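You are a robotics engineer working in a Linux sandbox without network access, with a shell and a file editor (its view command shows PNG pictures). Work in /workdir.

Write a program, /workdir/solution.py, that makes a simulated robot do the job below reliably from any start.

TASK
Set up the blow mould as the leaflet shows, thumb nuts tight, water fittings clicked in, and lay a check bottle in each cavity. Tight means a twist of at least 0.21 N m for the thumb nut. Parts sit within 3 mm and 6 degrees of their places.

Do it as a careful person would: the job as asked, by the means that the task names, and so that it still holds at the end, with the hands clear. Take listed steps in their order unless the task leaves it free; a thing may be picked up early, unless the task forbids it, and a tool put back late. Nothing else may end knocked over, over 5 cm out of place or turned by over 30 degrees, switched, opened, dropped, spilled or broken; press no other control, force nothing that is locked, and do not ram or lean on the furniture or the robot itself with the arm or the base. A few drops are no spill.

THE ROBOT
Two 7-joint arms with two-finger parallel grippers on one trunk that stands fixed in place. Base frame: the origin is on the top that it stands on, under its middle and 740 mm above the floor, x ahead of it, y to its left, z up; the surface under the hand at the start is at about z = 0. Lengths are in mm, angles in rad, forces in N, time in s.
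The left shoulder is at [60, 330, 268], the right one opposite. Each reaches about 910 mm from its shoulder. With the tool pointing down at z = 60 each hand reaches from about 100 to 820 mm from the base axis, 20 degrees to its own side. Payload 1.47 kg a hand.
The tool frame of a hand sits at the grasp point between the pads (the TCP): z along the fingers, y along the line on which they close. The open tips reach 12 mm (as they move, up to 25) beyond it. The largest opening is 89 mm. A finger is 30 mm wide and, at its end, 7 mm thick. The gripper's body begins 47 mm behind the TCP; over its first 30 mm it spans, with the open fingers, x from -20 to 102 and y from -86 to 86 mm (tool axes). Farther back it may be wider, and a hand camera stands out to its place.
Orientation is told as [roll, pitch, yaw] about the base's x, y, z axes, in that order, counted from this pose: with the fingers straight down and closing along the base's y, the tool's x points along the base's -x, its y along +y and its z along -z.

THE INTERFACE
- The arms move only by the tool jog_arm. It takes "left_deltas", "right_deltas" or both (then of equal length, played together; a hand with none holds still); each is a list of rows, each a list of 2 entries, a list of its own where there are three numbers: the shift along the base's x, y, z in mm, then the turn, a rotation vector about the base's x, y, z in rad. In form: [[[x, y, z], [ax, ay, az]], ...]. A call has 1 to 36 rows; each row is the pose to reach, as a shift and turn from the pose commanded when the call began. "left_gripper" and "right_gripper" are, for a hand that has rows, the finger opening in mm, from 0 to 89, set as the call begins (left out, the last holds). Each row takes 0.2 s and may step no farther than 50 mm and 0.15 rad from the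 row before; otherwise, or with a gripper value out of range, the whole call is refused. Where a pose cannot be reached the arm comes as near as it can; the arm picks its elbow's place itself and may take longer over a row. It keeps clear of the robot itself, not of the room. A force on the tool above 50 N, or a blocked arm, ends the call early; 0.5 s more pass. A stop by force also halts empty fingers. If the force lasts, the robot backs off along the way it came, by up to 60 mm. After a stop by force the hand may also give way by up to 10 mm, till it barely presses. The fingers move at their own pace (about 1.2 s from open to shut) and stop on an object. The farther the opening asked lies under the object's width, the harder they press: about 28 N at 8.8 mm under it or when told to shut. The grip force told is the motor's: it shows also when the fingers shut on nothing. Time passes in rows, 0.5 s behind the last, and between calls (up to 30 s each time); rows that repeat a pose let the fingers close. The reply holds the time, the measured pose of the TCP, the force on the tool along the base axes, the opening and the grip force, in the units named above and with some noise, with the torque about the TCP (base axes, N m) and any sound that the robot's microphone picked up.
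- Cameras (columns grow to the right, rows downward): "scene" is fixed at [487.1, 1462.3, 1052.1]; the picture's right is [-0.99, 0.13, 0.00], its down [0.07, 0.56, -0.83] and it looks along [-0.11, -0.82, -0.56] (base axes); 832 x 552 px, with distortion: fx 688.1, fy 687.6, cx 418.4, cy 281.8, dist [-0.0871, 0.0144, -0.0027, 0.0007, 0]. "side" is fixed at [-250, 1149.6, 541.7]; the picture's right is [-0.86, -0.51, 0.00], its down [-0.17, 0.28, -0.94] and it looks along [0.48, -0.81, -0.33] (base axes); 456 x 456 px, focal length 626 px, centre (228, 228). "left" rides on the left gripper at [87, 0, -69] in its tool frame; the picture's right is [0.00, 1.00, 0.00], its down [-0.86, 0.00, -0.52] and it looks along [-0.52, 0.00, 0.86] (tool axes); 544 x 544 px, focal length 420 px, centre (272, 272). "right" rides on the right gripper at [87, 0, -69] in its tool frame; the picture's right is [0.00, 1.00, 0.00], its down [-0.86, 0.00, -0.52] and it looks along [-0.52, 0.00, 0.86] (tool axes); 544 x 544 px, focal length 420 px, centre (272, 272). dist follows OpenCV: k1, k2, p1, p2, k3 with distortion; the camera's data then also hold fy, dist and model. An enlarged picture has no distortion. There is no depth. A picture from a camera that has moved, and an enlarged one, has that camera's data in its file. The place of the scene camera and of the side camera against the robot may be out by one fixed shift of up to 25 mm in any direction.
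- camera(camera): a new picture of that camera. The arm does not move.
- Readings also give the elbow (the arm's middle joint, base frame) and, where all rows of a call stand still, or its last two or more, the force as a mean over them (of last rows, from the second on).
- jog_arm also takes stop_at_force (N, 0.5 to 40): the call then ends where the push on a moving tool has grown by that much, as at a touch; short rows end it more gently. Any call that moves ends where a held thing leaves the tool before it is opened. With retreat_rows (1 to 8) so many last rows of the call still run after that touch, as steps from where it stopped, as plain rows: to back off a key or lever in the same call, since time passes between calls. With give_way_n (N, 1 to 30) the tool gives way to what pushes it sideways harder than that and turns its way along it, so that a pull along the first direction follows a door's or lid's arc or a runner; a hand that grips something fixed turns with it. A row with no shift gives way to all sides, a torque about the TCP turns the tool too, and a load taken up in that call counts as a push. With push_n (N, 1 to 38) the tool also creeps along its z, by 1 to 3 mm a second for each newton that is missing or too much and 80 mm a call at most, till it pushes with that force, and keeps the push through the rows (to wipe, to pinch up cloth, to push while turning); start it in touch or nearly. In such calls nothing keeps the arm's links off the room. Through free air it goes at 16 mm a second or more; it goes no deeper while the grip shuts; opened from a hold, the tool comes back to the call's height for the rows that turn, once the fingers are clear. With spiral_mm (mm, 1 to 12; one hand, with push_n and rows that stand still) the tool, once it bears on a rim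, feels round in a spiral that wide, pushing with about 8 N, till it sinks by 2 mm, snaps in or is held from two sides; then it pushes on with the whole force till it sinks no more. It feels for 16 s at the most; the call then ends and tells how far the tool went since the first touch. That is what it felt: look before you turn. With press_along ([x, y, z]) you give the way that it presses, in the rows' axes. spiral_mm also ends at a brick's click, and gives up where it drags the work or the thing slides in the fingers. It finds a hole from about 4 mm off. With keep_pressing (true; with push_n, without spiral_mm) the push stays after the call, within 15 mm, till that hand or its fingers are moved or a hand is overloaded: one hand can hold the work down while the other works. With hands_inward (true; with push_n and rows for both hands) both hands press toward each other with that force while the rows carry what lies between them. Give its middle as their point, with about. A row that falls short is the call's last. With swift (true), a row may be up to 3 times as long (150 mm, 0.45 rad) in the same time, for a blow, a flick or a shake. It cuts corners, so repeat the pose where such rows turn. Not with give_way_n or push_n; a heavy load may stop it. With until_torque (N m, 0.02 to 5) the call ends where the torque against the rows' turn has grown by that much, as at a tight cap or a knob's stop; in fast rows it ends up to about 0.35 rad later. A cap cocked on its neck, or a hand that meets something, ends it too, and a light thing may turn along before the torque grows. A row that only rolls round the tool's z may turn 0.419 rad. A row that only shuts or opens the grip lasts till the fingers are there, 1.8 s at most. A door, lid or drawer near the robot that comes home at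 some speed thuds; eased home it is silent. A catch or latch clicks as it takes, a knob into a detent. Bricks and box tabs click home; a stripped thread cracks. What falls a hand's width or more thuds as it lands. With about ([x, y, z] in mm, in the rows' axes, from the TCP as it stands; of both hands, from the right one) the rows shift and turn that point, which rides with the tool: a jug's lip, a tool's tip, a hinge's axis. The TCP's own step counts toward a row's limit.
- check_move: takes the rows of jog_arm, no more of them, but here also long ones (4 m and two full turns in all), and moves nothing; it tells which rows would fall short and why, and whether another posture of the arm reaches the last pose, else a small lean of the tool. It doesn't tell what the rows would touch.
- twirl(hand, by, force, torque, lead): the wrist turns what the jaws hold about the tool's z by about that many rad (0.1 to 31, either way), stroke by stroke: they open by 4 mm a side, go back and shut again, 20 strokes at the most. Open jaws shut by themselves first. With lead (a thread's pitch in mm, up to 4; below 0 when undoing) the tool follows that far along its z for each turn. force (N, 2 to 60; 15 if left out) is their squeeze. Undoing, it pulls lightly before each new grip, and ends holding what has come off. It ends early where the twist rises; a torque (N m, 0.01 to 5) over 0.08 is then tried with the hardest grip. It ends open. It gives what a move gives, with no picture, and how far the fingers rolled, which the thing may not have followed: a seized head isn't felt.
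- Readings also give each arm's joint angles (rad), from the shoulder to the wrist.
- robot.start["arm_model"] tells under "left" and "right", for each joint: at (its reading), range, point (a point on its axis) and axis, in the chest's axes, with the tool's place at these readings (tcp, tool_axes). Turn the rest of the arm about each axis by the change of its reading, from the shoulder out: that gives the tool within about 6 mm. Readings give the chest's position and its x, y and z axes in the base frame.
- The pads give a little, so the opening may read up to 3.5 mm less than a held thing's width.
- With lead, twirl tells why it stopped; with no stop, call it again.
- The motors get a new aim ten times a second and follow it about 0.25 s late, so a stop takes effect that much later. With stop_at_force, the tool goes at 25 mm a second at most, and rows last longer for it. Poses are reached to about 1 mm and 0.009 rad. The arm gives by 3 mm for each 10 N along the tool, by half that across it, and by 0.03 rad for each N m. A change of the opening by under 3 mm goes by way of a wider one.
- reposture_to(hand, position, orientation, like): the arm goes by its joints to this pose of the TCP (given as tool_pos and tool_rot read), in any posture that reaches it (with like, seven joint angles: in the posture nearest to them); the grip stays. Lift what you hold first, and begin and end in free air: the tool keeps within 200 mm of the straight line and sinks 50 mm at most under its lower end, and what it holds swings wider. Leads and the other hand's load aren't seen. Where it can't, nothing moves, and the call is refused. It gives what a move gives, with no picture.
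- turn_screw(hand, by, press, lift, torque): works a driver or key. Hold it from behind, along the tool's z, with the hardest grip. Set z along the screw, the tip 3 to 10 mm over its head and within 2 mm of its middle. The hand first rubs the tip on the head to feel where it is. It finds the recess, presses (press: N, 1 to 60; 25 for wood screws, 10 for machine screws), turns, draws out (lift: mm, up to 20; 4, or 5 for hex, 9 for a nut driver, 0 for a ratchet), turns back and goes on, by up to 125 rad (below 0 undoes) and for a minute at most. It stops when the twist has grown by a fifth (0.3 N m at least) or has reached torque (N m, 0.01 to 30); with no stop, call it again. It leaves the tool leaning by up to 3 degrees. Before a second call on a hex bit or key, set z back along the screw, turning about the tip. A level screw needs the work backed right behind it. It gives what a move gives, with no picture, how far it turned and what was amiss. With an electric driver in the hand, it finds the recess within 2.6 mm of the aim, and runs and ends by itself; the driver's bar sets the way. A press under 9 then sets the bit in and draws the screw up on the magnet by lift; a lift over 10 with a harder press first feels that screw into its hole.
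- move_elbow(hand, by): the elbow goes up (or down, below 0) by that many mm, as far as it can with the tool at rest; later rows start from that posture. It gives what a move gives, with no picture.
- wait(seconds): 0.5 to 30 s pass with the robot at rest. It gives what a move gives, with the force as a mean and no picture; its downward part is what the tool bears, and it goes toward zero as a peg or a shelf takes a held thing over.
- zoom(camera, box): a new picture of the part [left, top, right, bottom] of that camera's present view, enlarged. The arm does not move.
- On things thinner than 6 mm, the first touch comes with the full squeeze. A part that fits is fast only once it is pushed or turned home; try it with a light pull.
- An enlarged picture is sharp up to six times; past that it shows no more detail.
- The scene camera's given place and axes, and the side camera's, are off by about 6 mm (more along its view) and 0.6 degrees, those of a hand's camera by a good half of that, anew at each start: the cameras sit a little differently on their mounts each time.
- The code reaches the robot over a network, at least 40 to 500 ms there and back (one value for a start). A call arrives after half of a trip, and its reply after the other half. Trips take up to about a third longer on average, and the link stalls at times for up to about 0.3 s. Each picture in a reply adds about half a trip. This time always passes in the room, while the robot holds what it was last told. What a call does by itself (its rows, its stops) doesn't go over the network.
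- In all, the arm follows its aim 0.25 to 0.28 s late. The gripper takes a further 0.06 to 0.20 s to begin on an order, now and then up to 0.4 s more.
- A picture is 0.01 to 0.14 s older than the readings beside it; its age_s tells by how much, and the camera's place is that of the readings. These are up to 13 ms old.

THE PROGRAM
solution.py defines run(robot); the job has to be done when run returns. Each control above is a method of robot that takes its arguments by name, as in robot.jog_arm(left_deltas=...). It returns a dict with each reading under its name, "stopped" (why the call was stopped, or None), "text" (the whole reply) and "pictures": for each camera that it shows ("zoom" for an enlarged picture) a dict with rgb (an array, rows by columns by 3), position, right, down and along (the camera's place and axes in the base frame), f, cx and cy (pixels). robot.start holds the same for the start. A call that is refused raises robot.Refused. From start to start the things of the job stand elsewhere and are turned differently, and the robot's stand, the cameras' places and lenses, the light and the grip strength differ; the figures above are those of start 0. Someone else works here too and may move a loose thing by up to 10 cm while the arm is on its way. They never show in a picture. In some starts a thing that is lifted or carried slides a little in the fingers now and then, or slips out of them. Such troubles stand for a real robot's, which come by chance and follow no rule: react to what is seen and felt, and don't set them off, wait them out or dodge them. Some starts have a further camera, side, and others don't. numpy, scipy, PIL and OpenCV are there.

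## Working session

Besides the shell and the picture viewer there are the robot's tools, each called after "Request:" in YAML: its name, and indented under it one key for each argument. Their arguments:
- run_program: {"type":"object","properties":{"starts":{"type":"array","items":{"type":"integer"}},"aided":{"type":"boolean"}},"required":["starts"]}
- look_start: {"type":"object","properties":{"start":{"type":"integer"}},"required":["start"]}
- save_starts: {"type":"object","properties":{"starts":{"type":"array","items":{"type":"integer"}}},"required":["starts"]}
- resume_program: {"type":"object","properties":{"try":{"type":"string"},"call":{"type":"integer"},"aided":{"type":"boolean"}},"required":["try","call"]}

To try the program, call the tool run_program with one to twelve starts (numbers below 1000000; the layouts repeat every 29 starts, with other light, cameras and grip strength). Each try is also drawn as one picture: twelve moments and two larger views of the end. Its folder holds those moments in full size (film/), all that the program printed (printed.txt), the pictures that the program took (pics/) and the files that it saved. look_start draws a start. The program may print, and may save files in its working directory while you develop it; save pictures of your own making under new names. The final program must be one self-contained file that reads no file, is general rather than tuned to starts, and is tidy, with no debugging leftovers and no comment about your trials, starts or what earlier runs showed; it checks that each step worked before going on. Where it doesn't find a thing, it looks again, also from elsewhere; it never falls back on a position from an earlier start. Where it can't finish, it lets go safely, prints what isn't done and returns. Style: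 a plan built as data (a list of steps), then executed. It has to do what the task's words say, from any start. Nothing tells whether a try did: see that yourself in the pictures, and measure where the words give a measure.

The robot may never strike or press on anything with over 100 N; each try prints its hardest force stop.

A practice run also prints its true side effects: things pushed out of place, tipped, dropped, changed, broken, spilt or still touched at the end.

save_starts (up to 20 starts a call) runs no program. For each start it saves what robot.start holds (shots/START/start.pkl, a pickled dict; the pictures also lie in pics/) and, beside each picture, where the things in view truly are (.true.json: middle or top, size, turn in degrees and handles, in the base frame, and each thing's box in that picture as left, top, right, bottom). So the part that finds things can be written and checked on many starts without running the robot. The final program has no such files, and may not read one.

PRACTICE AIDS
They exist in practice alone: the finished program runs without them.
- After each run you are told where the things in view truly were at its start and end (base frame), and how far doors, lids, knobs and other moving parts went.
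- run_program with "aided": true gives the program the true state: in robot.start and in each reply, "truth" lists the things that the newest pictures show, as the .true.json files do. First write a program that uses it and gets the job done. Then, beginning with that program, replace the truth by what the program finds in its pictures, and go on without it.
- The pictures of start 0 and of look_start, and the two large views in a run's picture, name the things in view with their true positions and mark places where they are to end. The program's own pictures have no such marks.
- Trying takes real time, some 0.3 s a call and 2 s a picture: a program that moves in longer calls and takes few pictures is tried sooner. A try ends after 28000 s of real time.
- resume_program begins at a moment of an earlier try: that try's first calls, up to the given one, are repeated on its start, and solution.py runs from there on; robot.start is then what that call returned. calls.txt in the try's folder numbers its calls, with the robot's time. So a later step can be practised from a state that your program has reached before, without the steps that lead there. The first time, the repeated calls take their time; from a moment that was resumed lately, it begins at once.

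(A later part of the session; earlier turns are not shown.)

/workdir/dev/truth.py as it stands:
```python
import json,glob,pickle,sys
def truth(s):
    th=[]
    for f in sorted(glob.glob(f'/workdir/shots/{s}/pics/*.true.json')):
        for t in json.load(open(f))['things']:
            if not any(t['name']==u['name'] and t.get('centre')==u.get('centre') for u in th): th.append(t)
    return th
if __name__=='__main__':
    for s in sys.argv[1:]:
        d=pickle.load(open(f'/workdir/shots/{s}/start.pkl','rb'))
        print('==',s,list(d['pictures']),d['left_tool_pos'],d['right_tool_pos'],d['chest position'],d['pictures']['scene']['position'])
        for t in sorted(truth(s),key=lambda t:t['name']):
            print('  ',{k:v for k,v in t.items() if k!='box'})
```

View /workdir/v/a.png

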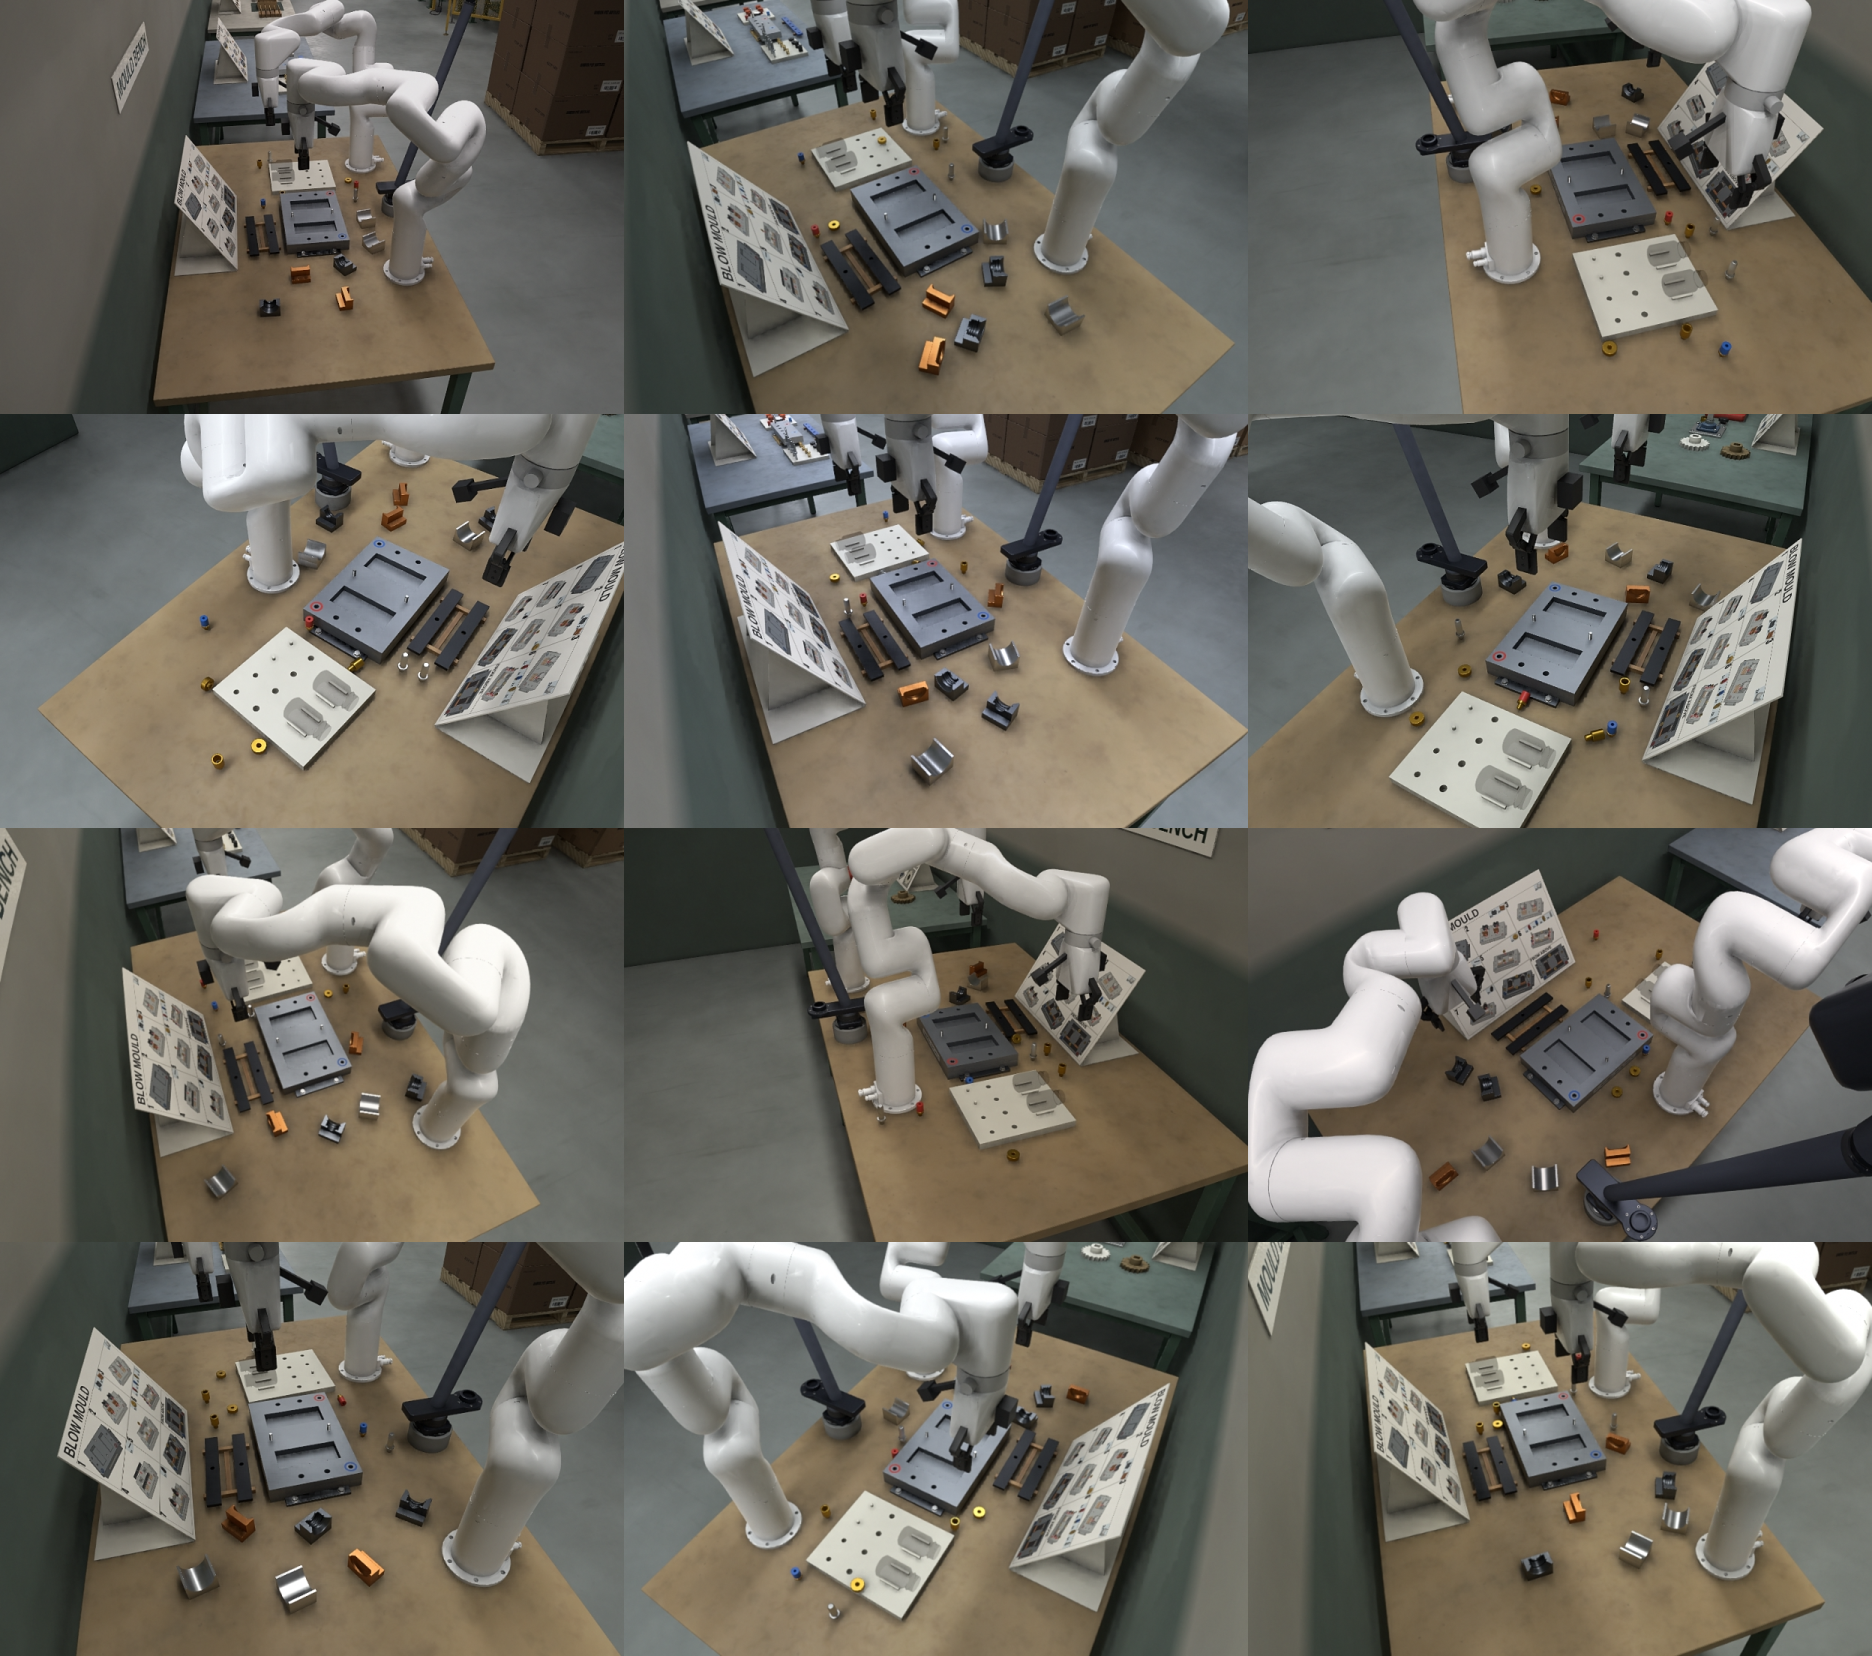

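```bash
cd /workdir; python3 - <<'E'
import sys; sys.path.insert(0,'dev')
from truth import truth
import collections
ab={'base insert':'Ba','body insert':'Bo','neck insert':'Ne','clamp bar':'Bar','guide pin':'Pin','guide bush':'Bush','check bottle':'Bot','blue water fitting':'Blu','red water fitting':'Red','thumb nut':'Nut'}
keys=collections.Counter()
for s in range(29):
    th=sorted(truth(s),key=lambda t:t['name'])
    o=[]
    for t in th:
        keys.update(t.keys())
        c=t['centre']
        o.append(f"{ab.get(t['name'],t['name'])}({c[0]:.0f},{c[1]:.0f}"+(f",z{c[2]:.0f}" if t['foot_top_z'][0]>0.5 and t['name'] not in('clamp bar','check bottle') else '')+(f",T{t['tilt']}" if t['tilt'] and t['name']!='check bottle' else '')+(f",y{t['yaw']:.0f}" if t['name'] in('clamp bar',) else '')+')')
    print(s,len(th),' '.join(o))
print(keys)
E
```

```text
0 16 Ba(375,320) Ba(265,438) Blu(467,-73) Bo(122,65) Bo(127,200) Bot(383,-221) Bot(383,-301) Bar(449,101,y-87) Bar(513,104,y-87) Bush(395,-116) Bush(467,-364) Pin(132,-72) Pin(424,-398) Ne(235,290) Ne(474,439) Nut(133,-208)
1 16 Ba(452,396) Ba(380,302) Blu(469,-332) Bo(160,204) Bo(183,464) Bot(383,-221) Bot(383,-301) Bar(451,127,y-86) Bar(515,131,y-86) Bush(88,-185) Bush(178,-453) Pin(43,-203) Pin(130,-36) Ne(364,394) Ne(235,299) Nut(483,-26)
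2 16 Ba(322,279) Ba(252,139) Blu(399,-649) Bo(406,86) Bo(503,69) Bot(383,-421) Bot(383,-501) Bar(456,-116,y-90) Bar(520,-116,y-90) Bush(345,-596) Bush(465,-357) Pin(498,-488) Pin(524,-364) Ne(110,147) Ne(558,252) Nut(198,-587)
3 16 Ba(150,115) Ba(192,10) Blu(49,-547) Bo(103,-231) Bo(382,66) Bot(383,-528) Bot(377,-608) Bar(447,-236,y-90) Bar(511,-235,y-90) Bush(368,-439,T90) Bush(296,-760) Pin(493,-382) Pin(448,-385) Ne(55,-93) Ne(406,167) Nut(329,-691)
4 16 Ba(135,55) Ba(468,235) Blu(211,-489) Bo(247,244) Bo(509,394) Bot(385,-271) Bot(386,-351) Bar(453,60,y-90) Bar(517,60,y-90) Bush(141,-93) Bush(246,-190,T71) Pin(352,-179,T66) Pin(496,-74) Ne(386,253) Ne(340,363) Nut(180,-291,T32)
5 16 Ba(405,175) Ba(142,254) Blu(494,-231) Bo(563,226) Bo(304,315) Bot(388,-344) Bot(386,-424) Bar(453,10,y-90) Bar(517,10,y-90) Bush(479,-125) Bush(469,-251,T90) Pin(92,-136) Pin(525,-140) Ne(429,293) Ne(98,83) Nut(153,-364)
6 16 Ba(154,21) Ba(449,178) Blu(519,-266) Bo(206,221) Bo(619,277) Bot(383,-321) Bot(383,-401) Bar(453,10,y-90) Bar(517,10,y-90) Bush(96,-190) Bush(404,-491) Pin(417,-199) Pin(527,-122) Ne(323,244) Ne(58,215) Nut(301,-382,z25)
7 16 Ba(130,-40) Ba(514,267) Blu(246,-338,T50) Bo(53,146) Bo(474,176) Bot(383,-421) Bot(383,-501) Bar(450,-79,y-94) Bar(514,-84,y-94) Bush(504,-280) Bush(494,-380) Pin(456,-290) Pin(4,-411) Ne(381,96) Ne(242,180) Nut(249,-612)
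8 16 Ba(297,228) Ba(52,-92) Blu(193,-357) Bo(130,62) Bo(265,119) Bot(309,-510) Bot(312,-590) Bar(448,-201,y-90) Bar(512,-200,y-90) Bush(392,-660) Bush(465,-418) Pin(293,-716) Pin(399,-430) Ne(491,37) Ne(399,9) Nut(175,-295)
9 16 Ba(267,301) Ba(478,151) Blu(150,-51) Bo(561,251) Bo(399,317) Bot(356,-304) Bot(361,-384) Bar(449,-10,y-93) Bar(513,-13,y-93) Bush(508,-290) Bush(494,-177) Pin(345,-505) Pin(107,16) Ne(336,188) Ne(132,202) Nut(445,-230)
10 16 Ba(516,437) Ba(263,451) Blu(197,-400) Bo(209,314) Bo(104,106) Bot(383,-221) Bot(383,-301) Bar(456,117,y-89) Bar(520,118,y-89) Bush(151,-250) Bush(418,-132) Pin(313,-423) Pin(171,34) Ne(434,371) Ne(420,267) Nut(321,-356,z25)
11 16 Ba(328,110) Ba(142,-69) Blu(355,-339,T91) Bo(123,213) Bo(243,264) Bot(408,-425) Bot(408,-505) Bar(453,-90,y-90) Bar(517,-90,y-90) Bush(413,-308) Bush(476,-238) Pin(126,-140) Pin(177,-326) Ne(453,230) Ne(96,112) Nut(242,-619)
12 16 Ba(138,-177) Ba(112,227) Blu(132,-612) Bo(138,142) Bo(264,289) Bot(373,-424) Bot(373,-504) Bar(460,-69,y-90) Bar(524,-68,y-90) Bush(501,-357) Bush(505,-444) Pin(289,-608) Pin(145,-495) Ne(458,279) Ne(276,139) Nut(525,-292)
13 16 Ba(268,398) Ba(302,558) Blu(564,-157) Bo(177,374) Bo(211,494) Bot(389,-125) Bot(382,-205) Bar(445,211,y-90) Bar(509,211,y-90) Bush(128,-195) Bush(196,-289,T90) Pin(140,-291) Pin(511,14) Ne(462,376) Ne(438,556) Nut(452,52)
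14 16 Ba(441,337) Ba(197,310) Blu(271,-217,z26) Bo(412,193) Bo(145,211) Bot(376,-327) Bot(375,-407) Bar(453,10,y-90) Bar(517,10,y-90) Bush(270,-556) Bush(323,-235) Pin(524,-244) Pin(436,-182) Ne(444,414) Ne(316,216) Nut(193,-527)
15 16 Ba(325,415) Ba(173,84) Blu(2,-168) Bo(392,208) Bo(289,301) Bot(379,-270) Bot(379,-350) Bar(453,52,y-89) Bar(517,53,y-89) Bush(90,-168) Bush(466,-114) Pin(595,-259) Pin(534,-232) Ne(72,130) Ne(518,287) Nut(369,-462)
16 16 Ba(491,388) Ba(128,466) Blu(153,40) Bo(370,389) Bo(310,533) Bot(383,-121) Bot(383,-201) Bar(456,198,y-92) Bar(520,195,y-92) Bush(86,-175) Bush(259,-327) Pin(150,238) Pin(37,-170) Ne(448,522) Ne(165,352) Nut(466,-168)
17 16 Ba(244,539) Ba(428,488) Blu(472,163) Bo(509,489) Bo(163,676) Bot(383,-21) Bot(383,-101) Bar(454,311,y-87) Bar(518,314,y-87) Bush(488,88) Bush(475,-11) Pin(435,73) Pin(169,162) Ne(113,516) Ne(400,628) Nut(164,249)
18 16 Ba(287,480) Ba(402,469) Blu(478,135) Bo(73,467) Bo(167,645) Bot(372,-22) Bot(374,-102) Bar(450,313,y-90) Bar(514,313,y-90) Bush(532,-49) Bush(367,-246) Pin(386,72,T95) Pin(413,-234) Ne(394,695) Ne(415,595) Nut(218,-224)
19 16 Ba(296,86) Ba(306,300) Blu(248,-612) Bo(368,178) Bo(124,112) Bot(383,-421) Bot(383,-501) Bar(453,-90,y-90) Bar(517,-90,y-90) Bush(475,-261) Bush(164,-213) Pin(66,-238) Pin(66,-455) Ne(119,17) Ne(492,238) Nut(458,-345)
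20 16 Ba(149,-192) Ba(302,247) Blu(171,-319) Bo(509,153) Bo(268,102) Bot(383,-421) Bot(383,-501) Bar(453,-90,y-90) Bar(517,-90,y-90) Bush(308,-628) Bush(198,-601) Pin(458,-259) Pin(153,-269) Ne(167,128) Ne(420,183) Nut(218,-540,z25)
21 16 Ba(520,424) Ba(301,291) Blu(414,-46) Bo(91,86) Bo(219,289) Bot(383,-221) Bot(383,-301) Bar(453,110,y-90) Bar(517,110,y-90) Bush(427,-409) Bush(414,-108) Pin(61,-188) Pin(232,-432) Ne(407,315) Ne(265,464) Nut(457,-154)
22 16 Ba(424,348) Ba(270,337) Blu(418,-97) Bo(200,423) Bo(509,467) Bot(383,-221) Bot(383,-301) Bar(453,110,y-90) Bar(517,110,y-90) Bush(353,-414) Bush(176,-430) Pin(118,-225) Pin(522,-95) Ne(300,420) Ne(529,353) Nut(218,-397)
23 16 Ba(153,208) Ba(171,-183) Blu(154,-288) Bo(116,16) Bo(331,215) Bot(383,-421) Bot(383,-501) Bar(454,-80,y-95) Bar(518,-85,y-95) Bush(490,-349) Bush(112,-211) Pin(489,-220) Pin(296,-621) Ne(220,105) Ne(425,88) Nut(214,-426,z25)
24 16 Ba(180,492) Ba(200,690) Blu(406,65) Bo(489,553) Bo(325,635) Bot(383,-21) Bot(383,-101) Bar(448,294,y-90) Bar(512,294,y-90) Bush(193,183) Bush(405,-223) Pin(177,-232) Pin(218,83) Ne(275,494) Ne(491,455) Nut(161,-131)
25 16 Ba(128,229) Ba(455,352) Blu(161,-366,T91) Bo(144,73) Bo(277,189) Bot(383,-321) Bot(383,-401) Bar(453,10,y-90) Bar(517,10,y-90) Bush(248,-504) Bush(441,-506) Pin(242,-546) Pin(487,-127) Ne(328,302) Ne(403,205) Nut(175,-149)
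26 16 Ba(133,207) Ba(359,333) Blu(55,-419) Bo(338,185) Bo(589,270) Bot(383,-321) Bot(383,-401) Bar(455,-4,y-90) Bar(519,-4,y-90) Bush(95,-131) Bush(123,-233) Pin(526,-144) Pin(344,-550) Ne(439,196) Ne(107,4) Nut(158,-409)
27 16 Ba(165,416) Ba(524,419) Blu(524,-145) Bo(95,178) Bo(449,544) Bot(383,-121) Bot(383,-201) Bar(454,221,y-93) Bar(518,218,y-93) Bush(195,77) Bush(89,23) Pin(272,-316) Pin(48,-213) Ne(290,375) Ne(205,525) Nut(281,-30,T14)
28 16 Ba(241,481) Ba(361,366) Blu(133,-166) Bo(234,333) Bo(116,200) Bot(386,-163) Bot(383,-243) Bar(452,152,y-90) Bar(516,151,y-90) Bush(293,-357) Bush(94,-195) Pin(492,-103) Pin(516,-154) Ne(472,310) Ne(489,434) Nut(356,-98,z25)
Counter({'name': 464, 'centre': 464, 'size': 464, 'yaw': 464, 'tilt': 464, 'foot_top_z': 464, 'box': 154})
```

Request:
look_start:
  start: 3

```text
t: 0.0
left_tool_pos: [494.6, -21.1, 325.4]
left_tool_rot: [0.0, 0.0, 0.0]
left_contact_force: [0.4, 0.1, -0.5]
left_wrist_torque: [0.0, 0.02, 0.02]
left_finger_gap: 88.9
left_finger_force: 0.0
left_joint angles: [0.497, 0.293, 0.227, 1.396, -0.066, 1.459, -2.421]
left_elbow: [172.3, 257.0, 532.8]
right_tool_pos: [549.5, -330.0, 325.1]
right_tool_rot: [0.0, 0.0, 0.0]
right_contact_force: [1.0, 0.9, -0.5]
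right_wrist_torque: [-0.01, -0.03, 0.01]
right_finger_gap: 88.8
right_finger_force: 0.0
right_joint angles: [1.902, -0.806, -1.326, 1.663, -0.782, 1.681, -2.573]
right_elbow: [173.4, -504.4, 481.7]
chest position: [0.1, 0.0, 268.2]
chest axes: [[1.0, 0.0, 0.0], [0.0, 1.0, 0.0], [0.0, 0.0, 1.0]]
pictures: runs/003_start3/pics/000_scene.png, runs/003_start3/pics/000_right.png, runs/003_start3/pics/000_left.png, runs/003_start3/pics/000_side.png
```

View /workdir/runs/003_start3/pics/000_scene.png

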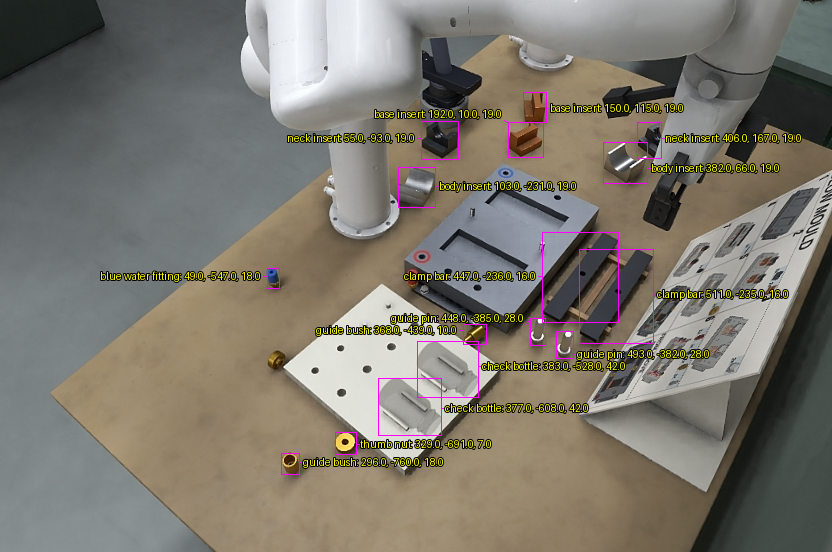

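```bash
cd /workdir; cat > dev/base.py <<'E'
import numpy as np, os, time, pickle
from scipy.spatial.transform import Rotation as Rot
R0=np.diag([-1.,1,-1])
def rpy2R(rpy): return Rot.from_euler('xyz',rpy).as_matrix()@R0
def R2rpy(R): return Rot.from_matrix(R@R0).as_euler('xyz')
class Bot:
    def __init__(s,robot):
        s.r=robot; s.last=robot.start
    def pose(s,h): return np.array(s.last[h+'_tool_pos'],float),rpy2R(s.last[h+'_tool_rot'])
    def upd(s,r):
        if 'left_tool_pos' in r: s.last=r
        return r
    def move(s,h,p=None,rpy=None,R=None,grip=None,step=40,**kw):
        p0,Ra=s.pose(h)
        p=p0 if p is None else np.array(p,float)
        if R is None: R=Ra if rpy is None else rpy2R(rpy)
        rv=Rot.from_matrix(R@Ra.T).as_rotvec(); d=p-p0
        n=int(max(1,np.ceil(np.linalg.norm(d)/step),np.ceil(np.linalg.norm(rv)/0.14)))
        rows=[[list(d*i/n),list(rv*i/n)] for i in range(1,n+1)]
        if len(rows)<36 and not kw: rows.append(rows[-1])
        a={h+'_deltas':rows}
        if grip is not None: a[h+'_gripper']=grip
        return s.upd(s.r.jog_arm(**a,**kw))
E
cat > solution.py <<'E'
import sys,os
print(os.getcwd(), os.listdir('.'), sys.version)
try:
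    print(os.listdir('/workdir'))
except Exception as e: print(e)
E
cat dev/base.py >> solution.py; cat >> solution.py <<'E'
def run(robot):
    b=Bot(robot)
    print(dir(robot))
    t=time.time()
    r=b.move('right',[400,-330,330],[0,0,0]); print(r['text'],r.keys(),time.time()-t)
    r=b.move('left',[470,70,300],[0,-0.55,0]); print(r['text'],time.time()-t)
    r=robot.camera(camera='left'); print(r['text'],r.keys(),time.time()-t)
    for i in range(3):
        for j in range(3):
            r=robot.zoom(camera='left',box=[60+i*140,60+j*130,60+i*140+160,60+j*130+160])
    print(r['text'],{k:v for k,v in r['pictures']['zoom'].items() if k!='rgb'},r['pictures']['zoom']['rgb'].shape,time.time()-t)
E
```

```text
(no output)
```

Request:
run_program:
  starts: [0]
  aided: true

```text
start 0: the program ran to its end; ended at 8 s after 12 calls; force stops 0; side effects: none; picture: runs/004_start0/film.png
truly, at the start (base frame, mm): base insert middle [375.0, 320.0, 19.0], turned -179.0 degrees; base insert middle [265.0, 438.0, 19.0], turned 93.0 degrees; body insert middle [122.0, 65.0, 19.0], turned -82.0 degrees; body insert middle [127.0, 200.0, 19.0], turned -66.0 degrees; neck insert middle [235.0, 290.0, 19.0], turned 119.0 degrees; neck insert middle [474.0, 439.0, 19.0], turned 177.0 degrees; clamp bar middle [449.0, 101.0, 16.0], turned -87.0 degrees; guide pin middle [132.0, -72.0, 28.0], turned 15.0 degrees; guide bush middle [395.0, -116.0, 18.0], turned 48.0 degrees; check bottle middle [383.0, -221.0, 42.0], turned -90.0 degrees; clamp bar middle [513.0, 104.0, 16.0], turned -87.0 degrees; guide pin middle [424.0, -398.0, 28.0], turned 158.0 degrees; guide bush middle [467.0, -364.0, 18.0], turned -88.0 degrees; check bottle middle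 [383.0, -301.0, 42.0], turned -90.0 degrees; blue water fitting middle [467.0, -73.0, 18.0], turned 152.0 degrees; thumb nut middle [133.0, -208.0, 7.0], turned -129.0 degrees
truly, at the end (base frame, mm): base insert middle [375.0, 320.0, 19.0], turned -179.0 degrees; base insert middle [265.0, 438.0, 19.0], turned 93.0 degrees; body insert middle [122.0, 65.0, 19.0], turned -82.0 degrees; body insert middle [127.0, 200.0, 19.0], turned -66.0 degrees; neck insert middle [235.0, 290.0, 19.0], turned 119.0 degrees; neck insert middle [474.0, 439.0, 19.0], turned 177.0 degrees; clamp bar middle [449.0, 101.0, 16.0], turned -87.0 degrees; guide pin middle [132.0, -72.0, 28.0], turned 15.0 degrees; guide bush middle [395.0, -116.0, 18.0], turned 48.0 degrees; check bottle middle [383.0, -221.0, 42.0], turned -90.0 degrees; clamp bar middle [513.0, 104.0, 16.0], turned -87.0 degrees; guide pin middle [424.0, -398.0, 28.0], turned 158.0 degrees; guide bush middle [467.0, -364.0, 18.0], turned -88.0 degrees; check bottle middle [383.0, -301.0, 42.0], turned -90.0 degrees; thumb nut middle [292.0, -130.0, 12.0], turned 87.0 degrees; blue water fitting middle [467.0, -73.0, 18.0], turned 152.0 degrees
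lasshook__', '__weakref__', '_answer', '_n', 'start']
t: 1.8
left_tool_pos: [351.2, 173.0, 332.7]
left_tool_rot: [0.0, 0.0, 0.0]
left_contact_force: [0.0, -0.3, 0.7]
left_wrist_torque: [0.04, 0.01, 0.01]
left_finger_gap: 89.0
left_finger_force: 0.1
left_joint angles: [1.08, -0.569, -0.433, 2.204, -0.229, 1.466, -2.409]
left_elbow: [21.8, 444.3, 542.8]
right_tool_pos: [399.3, -330.8, 330.3]
right_tool_rot: [0.0, -0.002, -0.002]
right_contact_force: [-0.2, -0.4, 0.9]
right_wrist_torque: [-0.03, -0.01, 0.03]
right_finger_gap: 88.7
right_finger_force: 0.0
right_joint angles: [1.199, -0.815, -0.794, 2.159, -0.546, 1.614, -2.576]
right_elbow: [25.7, -519.3, 497.2]
right joints allow a turn about the tool's z of: [6.283, -1.222]
chest position: [0.0, 0.2, 268.1]
chest axes: [[1.0, -0.0001, 0.0], [0.0001, 1.0, 0.0], [0.0, 0.0, 1.0]] dict_keys(['stopped', 'text', 't', 'left_tool_pos', 'left_tool_rot', 'left_contact_force', 'left_wrist_torque', 'left_finger_gap', 'left_finger_force', 'left_joint angles', 'left_elbow', 'right_tool_pos', 'right_tool_rot', 'right_contact_force', 'right_wrist_torque', 'right_finger_gap', 'right_finger_force', 'right_joint angles', 'right_elbow', "right joints allow a turn about the tool's z of", 'chest position', 'chest axes', 'truth', 'pictures']) 1.291135311126709
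t: 3.8
left_tool_pos: [469.0, 70.5, 300.2]
left_tool_rot: [0.003, -0.546, 0.002]
left_contact_force: [0.7, 0.3, 0.2]
left_wrist_torque: [0.04, -0.01, -0.02]
left_finger_gap: 89.0
left_finger_force: 0.1
left_joint angles: [1.012, -0.286, -0.304, 2.271, -0.618, 0.805, -2.075]
left_elbow: [53.9, 365.9, 560.2]
right_tool_pos: [399.6, -330.6, 330.4]
right_tool_rot: [0.0, -0.002, -0.002]
right_contact_force: [0.5, 0.2, 0.3]
right_wrist_torque: [0.0, -0.05, 0.04]
right_finger_gap: 88.7
right_finger_force: 0.0
right_joint angles: [1.199, -0.815, -0.794, 2.159, -0.546, 1.614, -2.576]
right_elbow: [25.7, -519.3, 497.2]
left joints allow a turn about the tool's z of: [1.047, -6.283]
chest position: [0.0, 0.2, 268.1]
chest axes: [[1.0, 0.0, 0.0], [0.0, 1.0, 0.0], [0.0, 0.0, 1.0]] 2.7515759468078613
taken dict_keys(['stopped', 'text', 'taken', 'truth', 'pictures']) 4.143091917037964
3.40 times; it has an f, cx and cy of its own {'position': array([358.8,  70.9, 314. ]), 'right': array([-0.0058,  1.    ,  0.0014]), 'down': array([0.4605, 0.0015, 0.8877]), 'along': array([ 0.8877,  0.0058, -0.4605]), 'f': 1427.3, 'cx': -231.2, 'cy': -163.2, 'age_s': 0.044} (544, 544, 3) 12.404818058013916
```

```bash
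cd /workdir; ls -R runs/004_start0 | head -60; head -c 1500 runs/004_start0/printed.txt; cat runs/004_start0/calls.txt | cut -c1-200
```

```text
runs/004_start0:
calls.txt
film
film.png
pics
printed.txt
solution.py

runs/004_start0/film:
00_0s.png
01_0s.png
02_0s.png
03_6s.png
04_6s.png
05_6s.png
06_6s.png
07_6s.png
08_6s.png
09_8s.png
10_8s.png
11_8s.png

runs/004_start0/pics:
000_left.json
000_left.png
000_right.json
000_right.png
000_scene.json
000_scene.png
000_side.json
000_side.png
003_left.json
003_left.png
004_zoom.json
004_zoom.png
005_zoom.json
005_zoom.png
006_zoom.json
006_zoom.png
008_zoom.json
008_zoom.png
009_zoom.json
009_zoom.png
010_zoom.json
010_zoom.png
011_zoom.json
011_zoom.png
012_zoom.json
012_zoom.png
013_zoom.json
013_zoom.png
/workdir/runs/004_start0 ['.link', 'solution.py', 'printed.txt', 'pics'] 3.13.15 (main, Aug  5 2026, 12:25:43) [GCC 15.3.0]
['shots', 'solution.py', 'dev', 'v', 'pics', 'start0', 'runs']
['Refused', '__class__', '__delattr__', '__dict__', '__dir__', '__doc__', '__eq__', '__firstlineno__', '__format__', '__ge__', '__getattr__', '__getattribute__', '__getstate__', '__gt__', '__hash__', '__init__', '__init_subclass__', '__le__', '__lt__', '__module__', '__ne__', '__new__', '__reduce__', '__reduce_ex__', '__repr__', '__setattr__', '__sizeof__', '__static_attributes__', '__str__', '__subclasshook__', '__weakref__', '_answer', '_n', 'start']
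t: 1.8
left_tool_pos: [351.2, 173.0, 332.7]
left_tool_rot: [0.0, 0.0, 0.0]
left_contact_force: [0.0, -0.3, 0.7]
left_wrist_torque: [0.04, 0.01, 0.01]
left_finger_gap: 89.0
left_finger_force: 0.1
left_joint angles: [1.08, -0.569, -0.433, 2.204, -0.229, 1.466, -2.409]
left_elbow: [21.8, 444.3, 542.8]
right_tool_pos: [399.3, -330.8, 330.3]
right_tool_rot: [0.0, -0.002, -0.002]
right_contact_force: [-0.2, -0.4, 0.9]
right_wrist_torque: [-0.03, -0.01, 0.03]
right_finger_gap: 88.7
right_finger_force: 0.0
right_joint angles: [1.199, -0.815, -0.794, 2.159, -0.546, 1.614, -2.576]
right_elbow: [25.7, -519.3, 497.2]
right joints allow a turn about the tool's z of: [6.283, -1.222]
chest position: [0.0, 0.2, 268.1]
chest axes: [[1.0, -0.0001, 0.0], [0.0001, 1.0, 0.0], [0.0, 0.0, 1.0]] dict_keys(['stopped', 'text', 't', 'left_tool_pos', 'left_tool_rot', 'lef1 1.8 s jog_arm
2 3.8 s jog_arm
3 4.1 s camera
4 4.5 s zoom
5 4.9 s zoom
6 5.3 s zoom
7 5.7 s zoom
8 6.1 s zoom
9 6.5 s zoom
10 6.9 s zoom
11 7.4 s zoom
12 7.8 s zoom
```

View /workdir/runs/004_start0/pics/003_left.png

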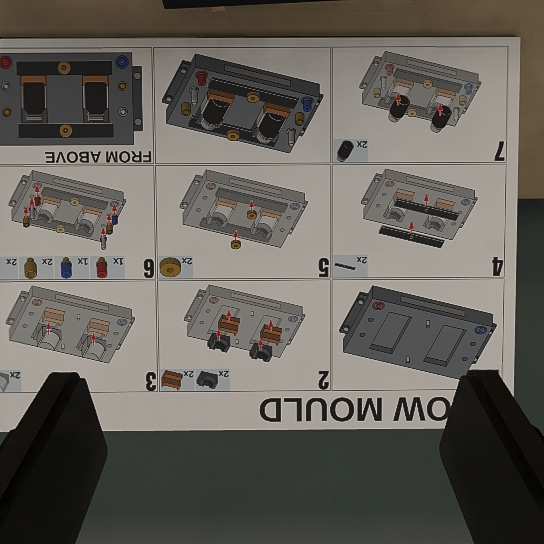

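```bash
cd /workdir; cp dev/base.py solution.py; cat >> solution.py <<'E'
def run(robot):
    b=Bot(robot)
    r=b.move('right',[400,-330,330],[0,0,0])
    r=b.move('left',[470,45,290],[0,-0.55,0])
    r=robot.camera(camera='left')
    for j in range(3):
        for i in range(3):
            cx=[100,285,465][i]; cy=[115,235,350][j]
            r=robot.zoom(camera='left',box=[max(0,cx-100),cy-75,min(544,cx+100),cy+75])
E
```

```text
(no output)
```

Request:
run_program:
  starts: [0]
  aided: true

```text
start 0: the program ran to its end; ended at 8 s after 12 calls; force stops 0; side effects: none; picture: runs/005_start0/film.png
truly, at the start (base frame, mm): base insert middle [375.0, 320.0, 19.0], turned -179.0 degrees; base insert middle [265.0, 438.0, 19.0], turned 93.0 degrees; body insert middle [122.0, 65.0, 19.0], turned -82.0 degrees; body insert middle [127.0, 200.0, 19.0], turned -66.0 degrees; neck insert middle [235.0, 290.0, 19.0], turned 119.0 degrees; neck insert middle [474.0, 439.0, 19.0], turned 177.0 degrees; clamp bar middle [449.0, 101.0, 16.0], turned -87.0 degrees; guide pin middle [132.0, -72.0, 28.0], turned 15.0 degrees; guide bush middle [395.0, -116.0, 18.0], turned 48.0 degrees; check bottle middle [383.0, -221.0, 42.0], turned -90.0 degrees; clamp bar middle [513.0, 104.0, 16.0], turned -87.0 degrees; guide pin middle [424.0, -398.0, 28.0], turned 158.0 degrees; guide bush middle [467.0, -364.0, 18.0], turned -88.0 degrees; check bottle middle [383.0, -301.0, 42.0], turned -90.0 degrees; blue water fitting middle [467.0, -73.0, 18.0], turned 152.0 degrees; thumb nut middle [133.0, -208.0, 7.0], turned -129.0 degrees
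truly, at the end (base frame, mm): base insert middle [375.0, 320.0, 19.0], turned -179.0 degrees; base insert middle [265.0, 438.0, 19.0], turned 93.0 degrees; body insert middle [122.0, 65.0, 19.0], turned -82.0 degrees; body insert middle [127.0, 200.0, 19.0], turned -66.0 degrees; neck insert middle [235.0, 290.0, 19.0], turned 119.0 degrees; neck insert middle [474.0, 439.0, 19.0], turned 177.0 degrees; clamp bar middle [449.0, 101.0, 16.0], turned -87.0 degrees; guide pin middle [132.0, -72.0, 28.0], turned 15.0 degrees; guide bush middle [395.0, -116.0, 18.0], turned 48.0 degrees; check bottle middle [383.0, -221.0, 42.0], turned -90.0 degrees; clamp bar middle [513.0, 104.0, 16.0], turned -87.0 degrees; guide pin middle [424.0, -398.0, 28.0], turned 158.0 degrees; guide bush middle [467.0, -364.0, 18.0], turned -88.0 degrees; check bottle middle [383.0, -301.0, 42.0], turned -90.0 degrees; thumb nut middle [292.0, -130.0, 12.0], turned 87.0 degrees; blue water fitting middle [467.0, -73.0, 18.0], turned 152.0 degrees
```

```bash
cd /workdir; d=$(ls -d runs/*_start0 | tail -1); python3 - $d <<'E'
import cv2,glob,sys,numpy as np
f=sorted(glob.glob(sys.argv[1]+'/pics/*zoom.png'))
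ims=[cv2.resize(cv2.imread(x),(640,480),interpolation=cv2.INTER_CUBIC) for x in f]
im=np.vstack([np.hstack(ims[j*3:j*3+3]) for j in range(3)])[::-1,::-1]
im=(255*(im/200.).clip(0,1)**0.8).astype(np.uint8)
cv2.imwrite('v/a.png',im)
E
```

```text
(no output)
```

View /workdir/v/a.png

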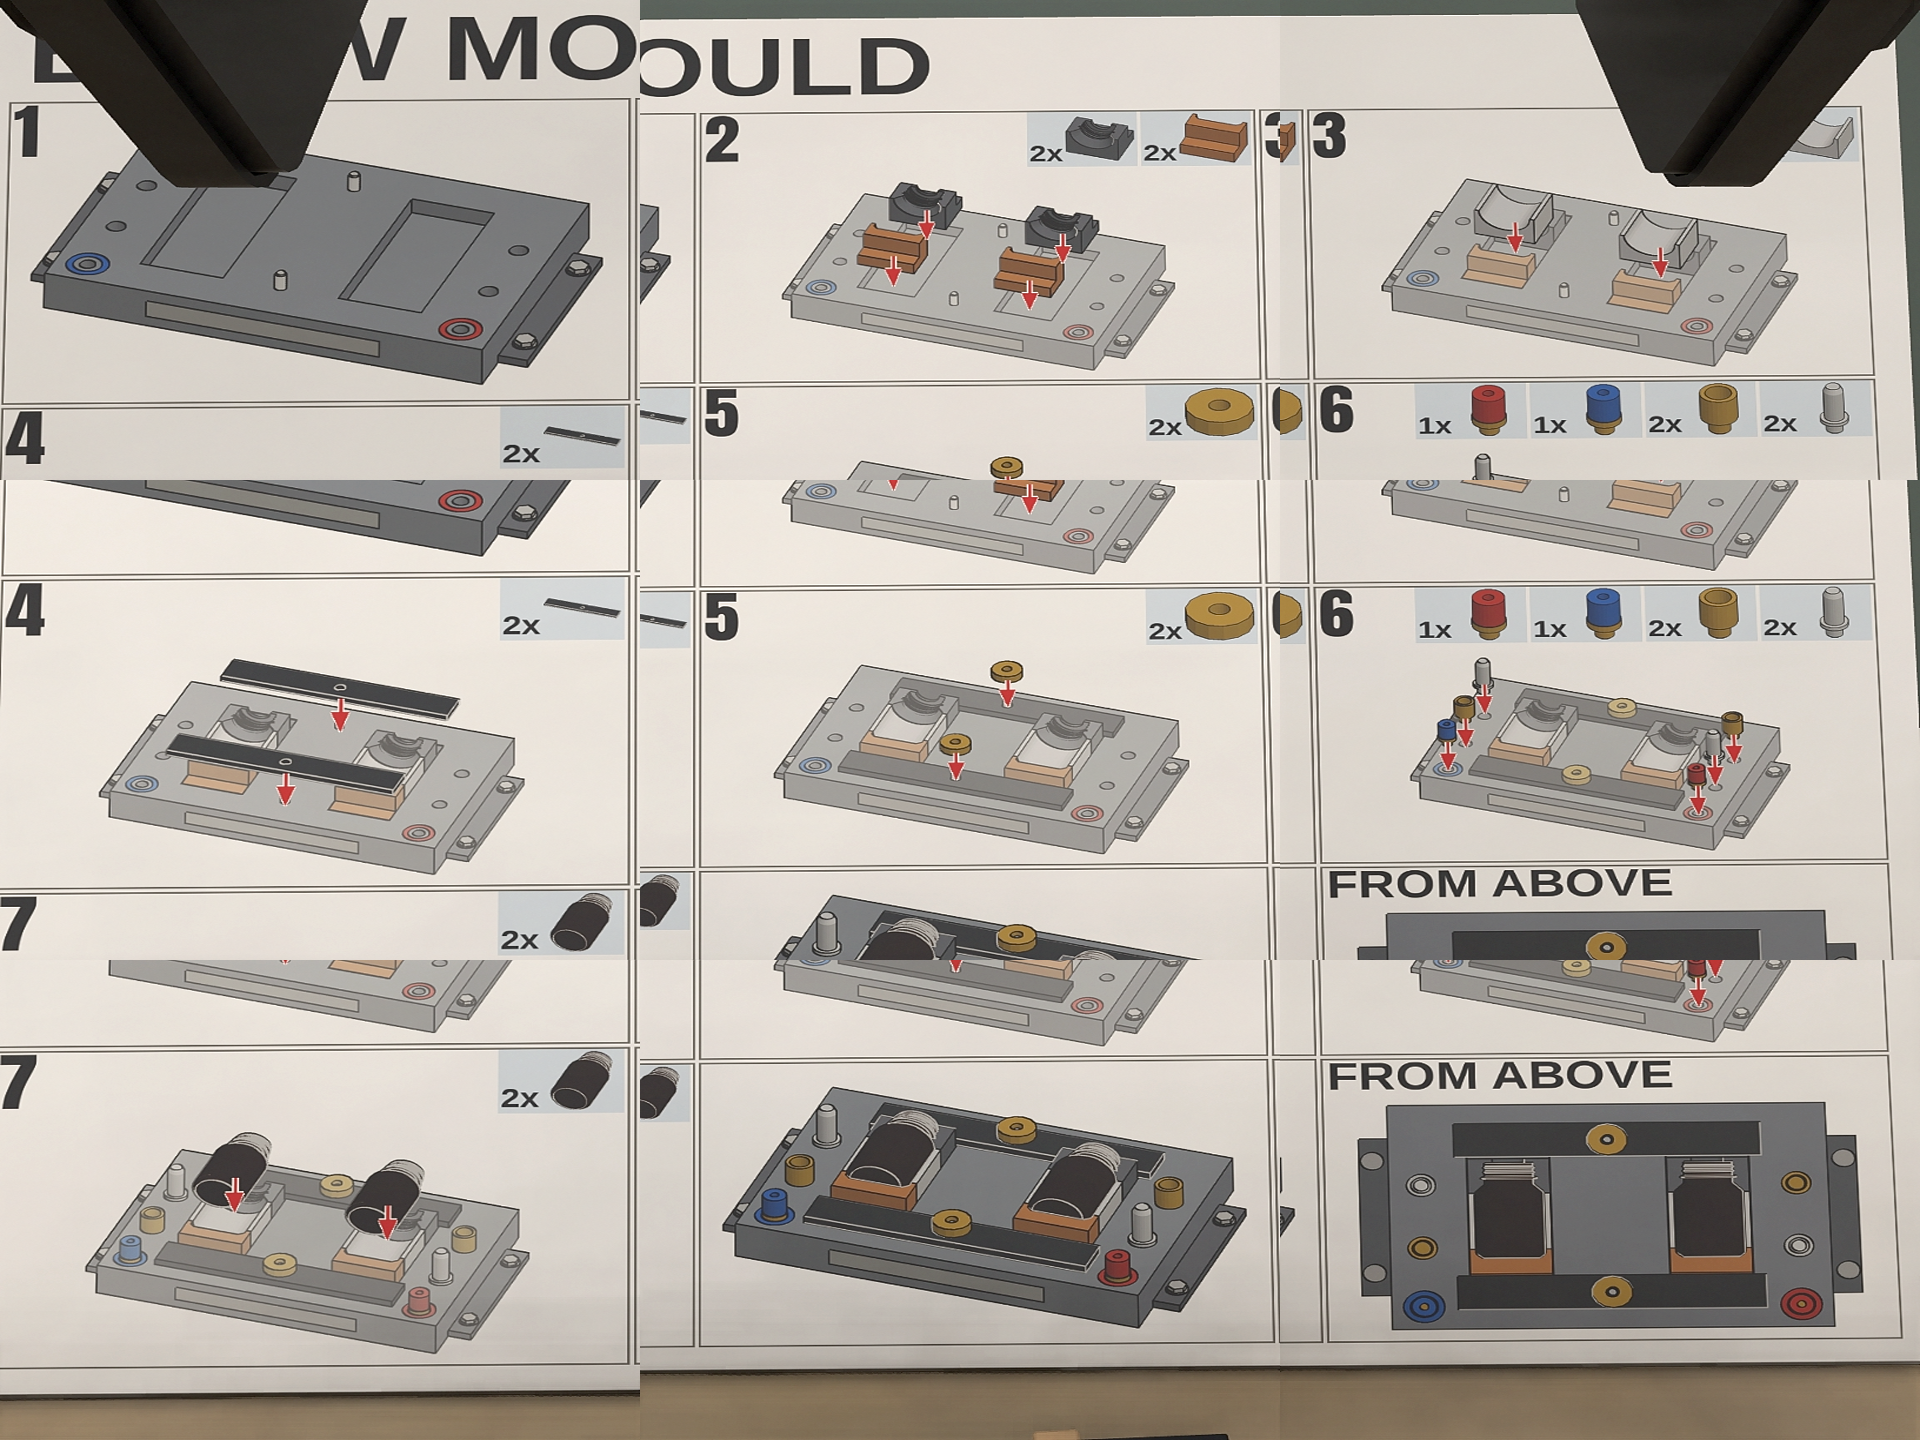

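```bash
cd /workdir; cat >> dev/base.py <<'E'
CAMP=np.array([87,0,-69.]); CAMA=np.array([-0.5185,0,0.8551])
def look_pose(target,dist,yaw,tilt):
    """tool pose so that the camera axis passes through target; tilt = angle of the camera axis from vertical (0.545 = tool straight down)"""
    R=rpy2R([0,0.545-tilt,yaw])
    c=np.array(target,float)-R@CAMA*dist
    return c-R@CAMP,R
LOG=[]
def snap(b,h,box=None,tag=''):
    r=b.r.camera(camera=h) if box is None else b.r.zoom(camera=h,box=box)
    p=dict(r['pictures'][h if box is None else 'zoom']); p['tool']=b.pose(h); p['hand']=h; p['truth']=r.get('truth'); p['tag']=tag; p['gap']=b.last[h+'_finger_gap']; p['q']=b.last[h+'_joint angles']
    LOG.append(p); return p
def dump(): pickle.dump(LOG,open('log.pkl','wb'))
E
cp dev/base.py solution.py; cat >> solution.py <<'E'
def run(robot):
    b=Bot(robot)
    print(robot.check_move(left_deltas=[[[0,0,0],[0,0,1.5]],[[0,0,0],[0,0,3.0]]]))
    print(robot.check_move(left_deltas=[[[0,0,0],[0,0,-1.5]],[[0,0,0],[0,0,-3.0]]]))
    print(robot.check_move(right_deltas=[[[-200,-200,0],[0,0,0]],[[-370,-230,-250],[0,0,0]]]))
    r=b.move('right',[400,-330,330],[0,0,0])
    M=[310,110,30]
    for h in('left','right'):
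        sg=1 if h=='left' else -1
        for (yaw,tilt,d) in [(0,0.1,380),(0,0.545,340),(-0.7*sg,0.3,340),(-1.5*sg,0.1,380),(-1.5*sg,0.6,340),(-2.2*sg,0.4,340),(-1.2*sg,-0.1,340),(0.5*sg,0.3,340)]:
            p,R=look_pose(M,d,yaw,tilt)
            r=b.move(h,p,R=R)
            print(h,yaw,tilt,np.round(p),r[h+'_tool_pos'],r[h+'_tool_rot'],r[h+'_joint angles'],r['stopped'])
            snap(b,h,tag='mould')
        r=b.move(h,[400,330*sg+100,330],[0,0,0])
    dump()
E
```

```text
(no output)
```

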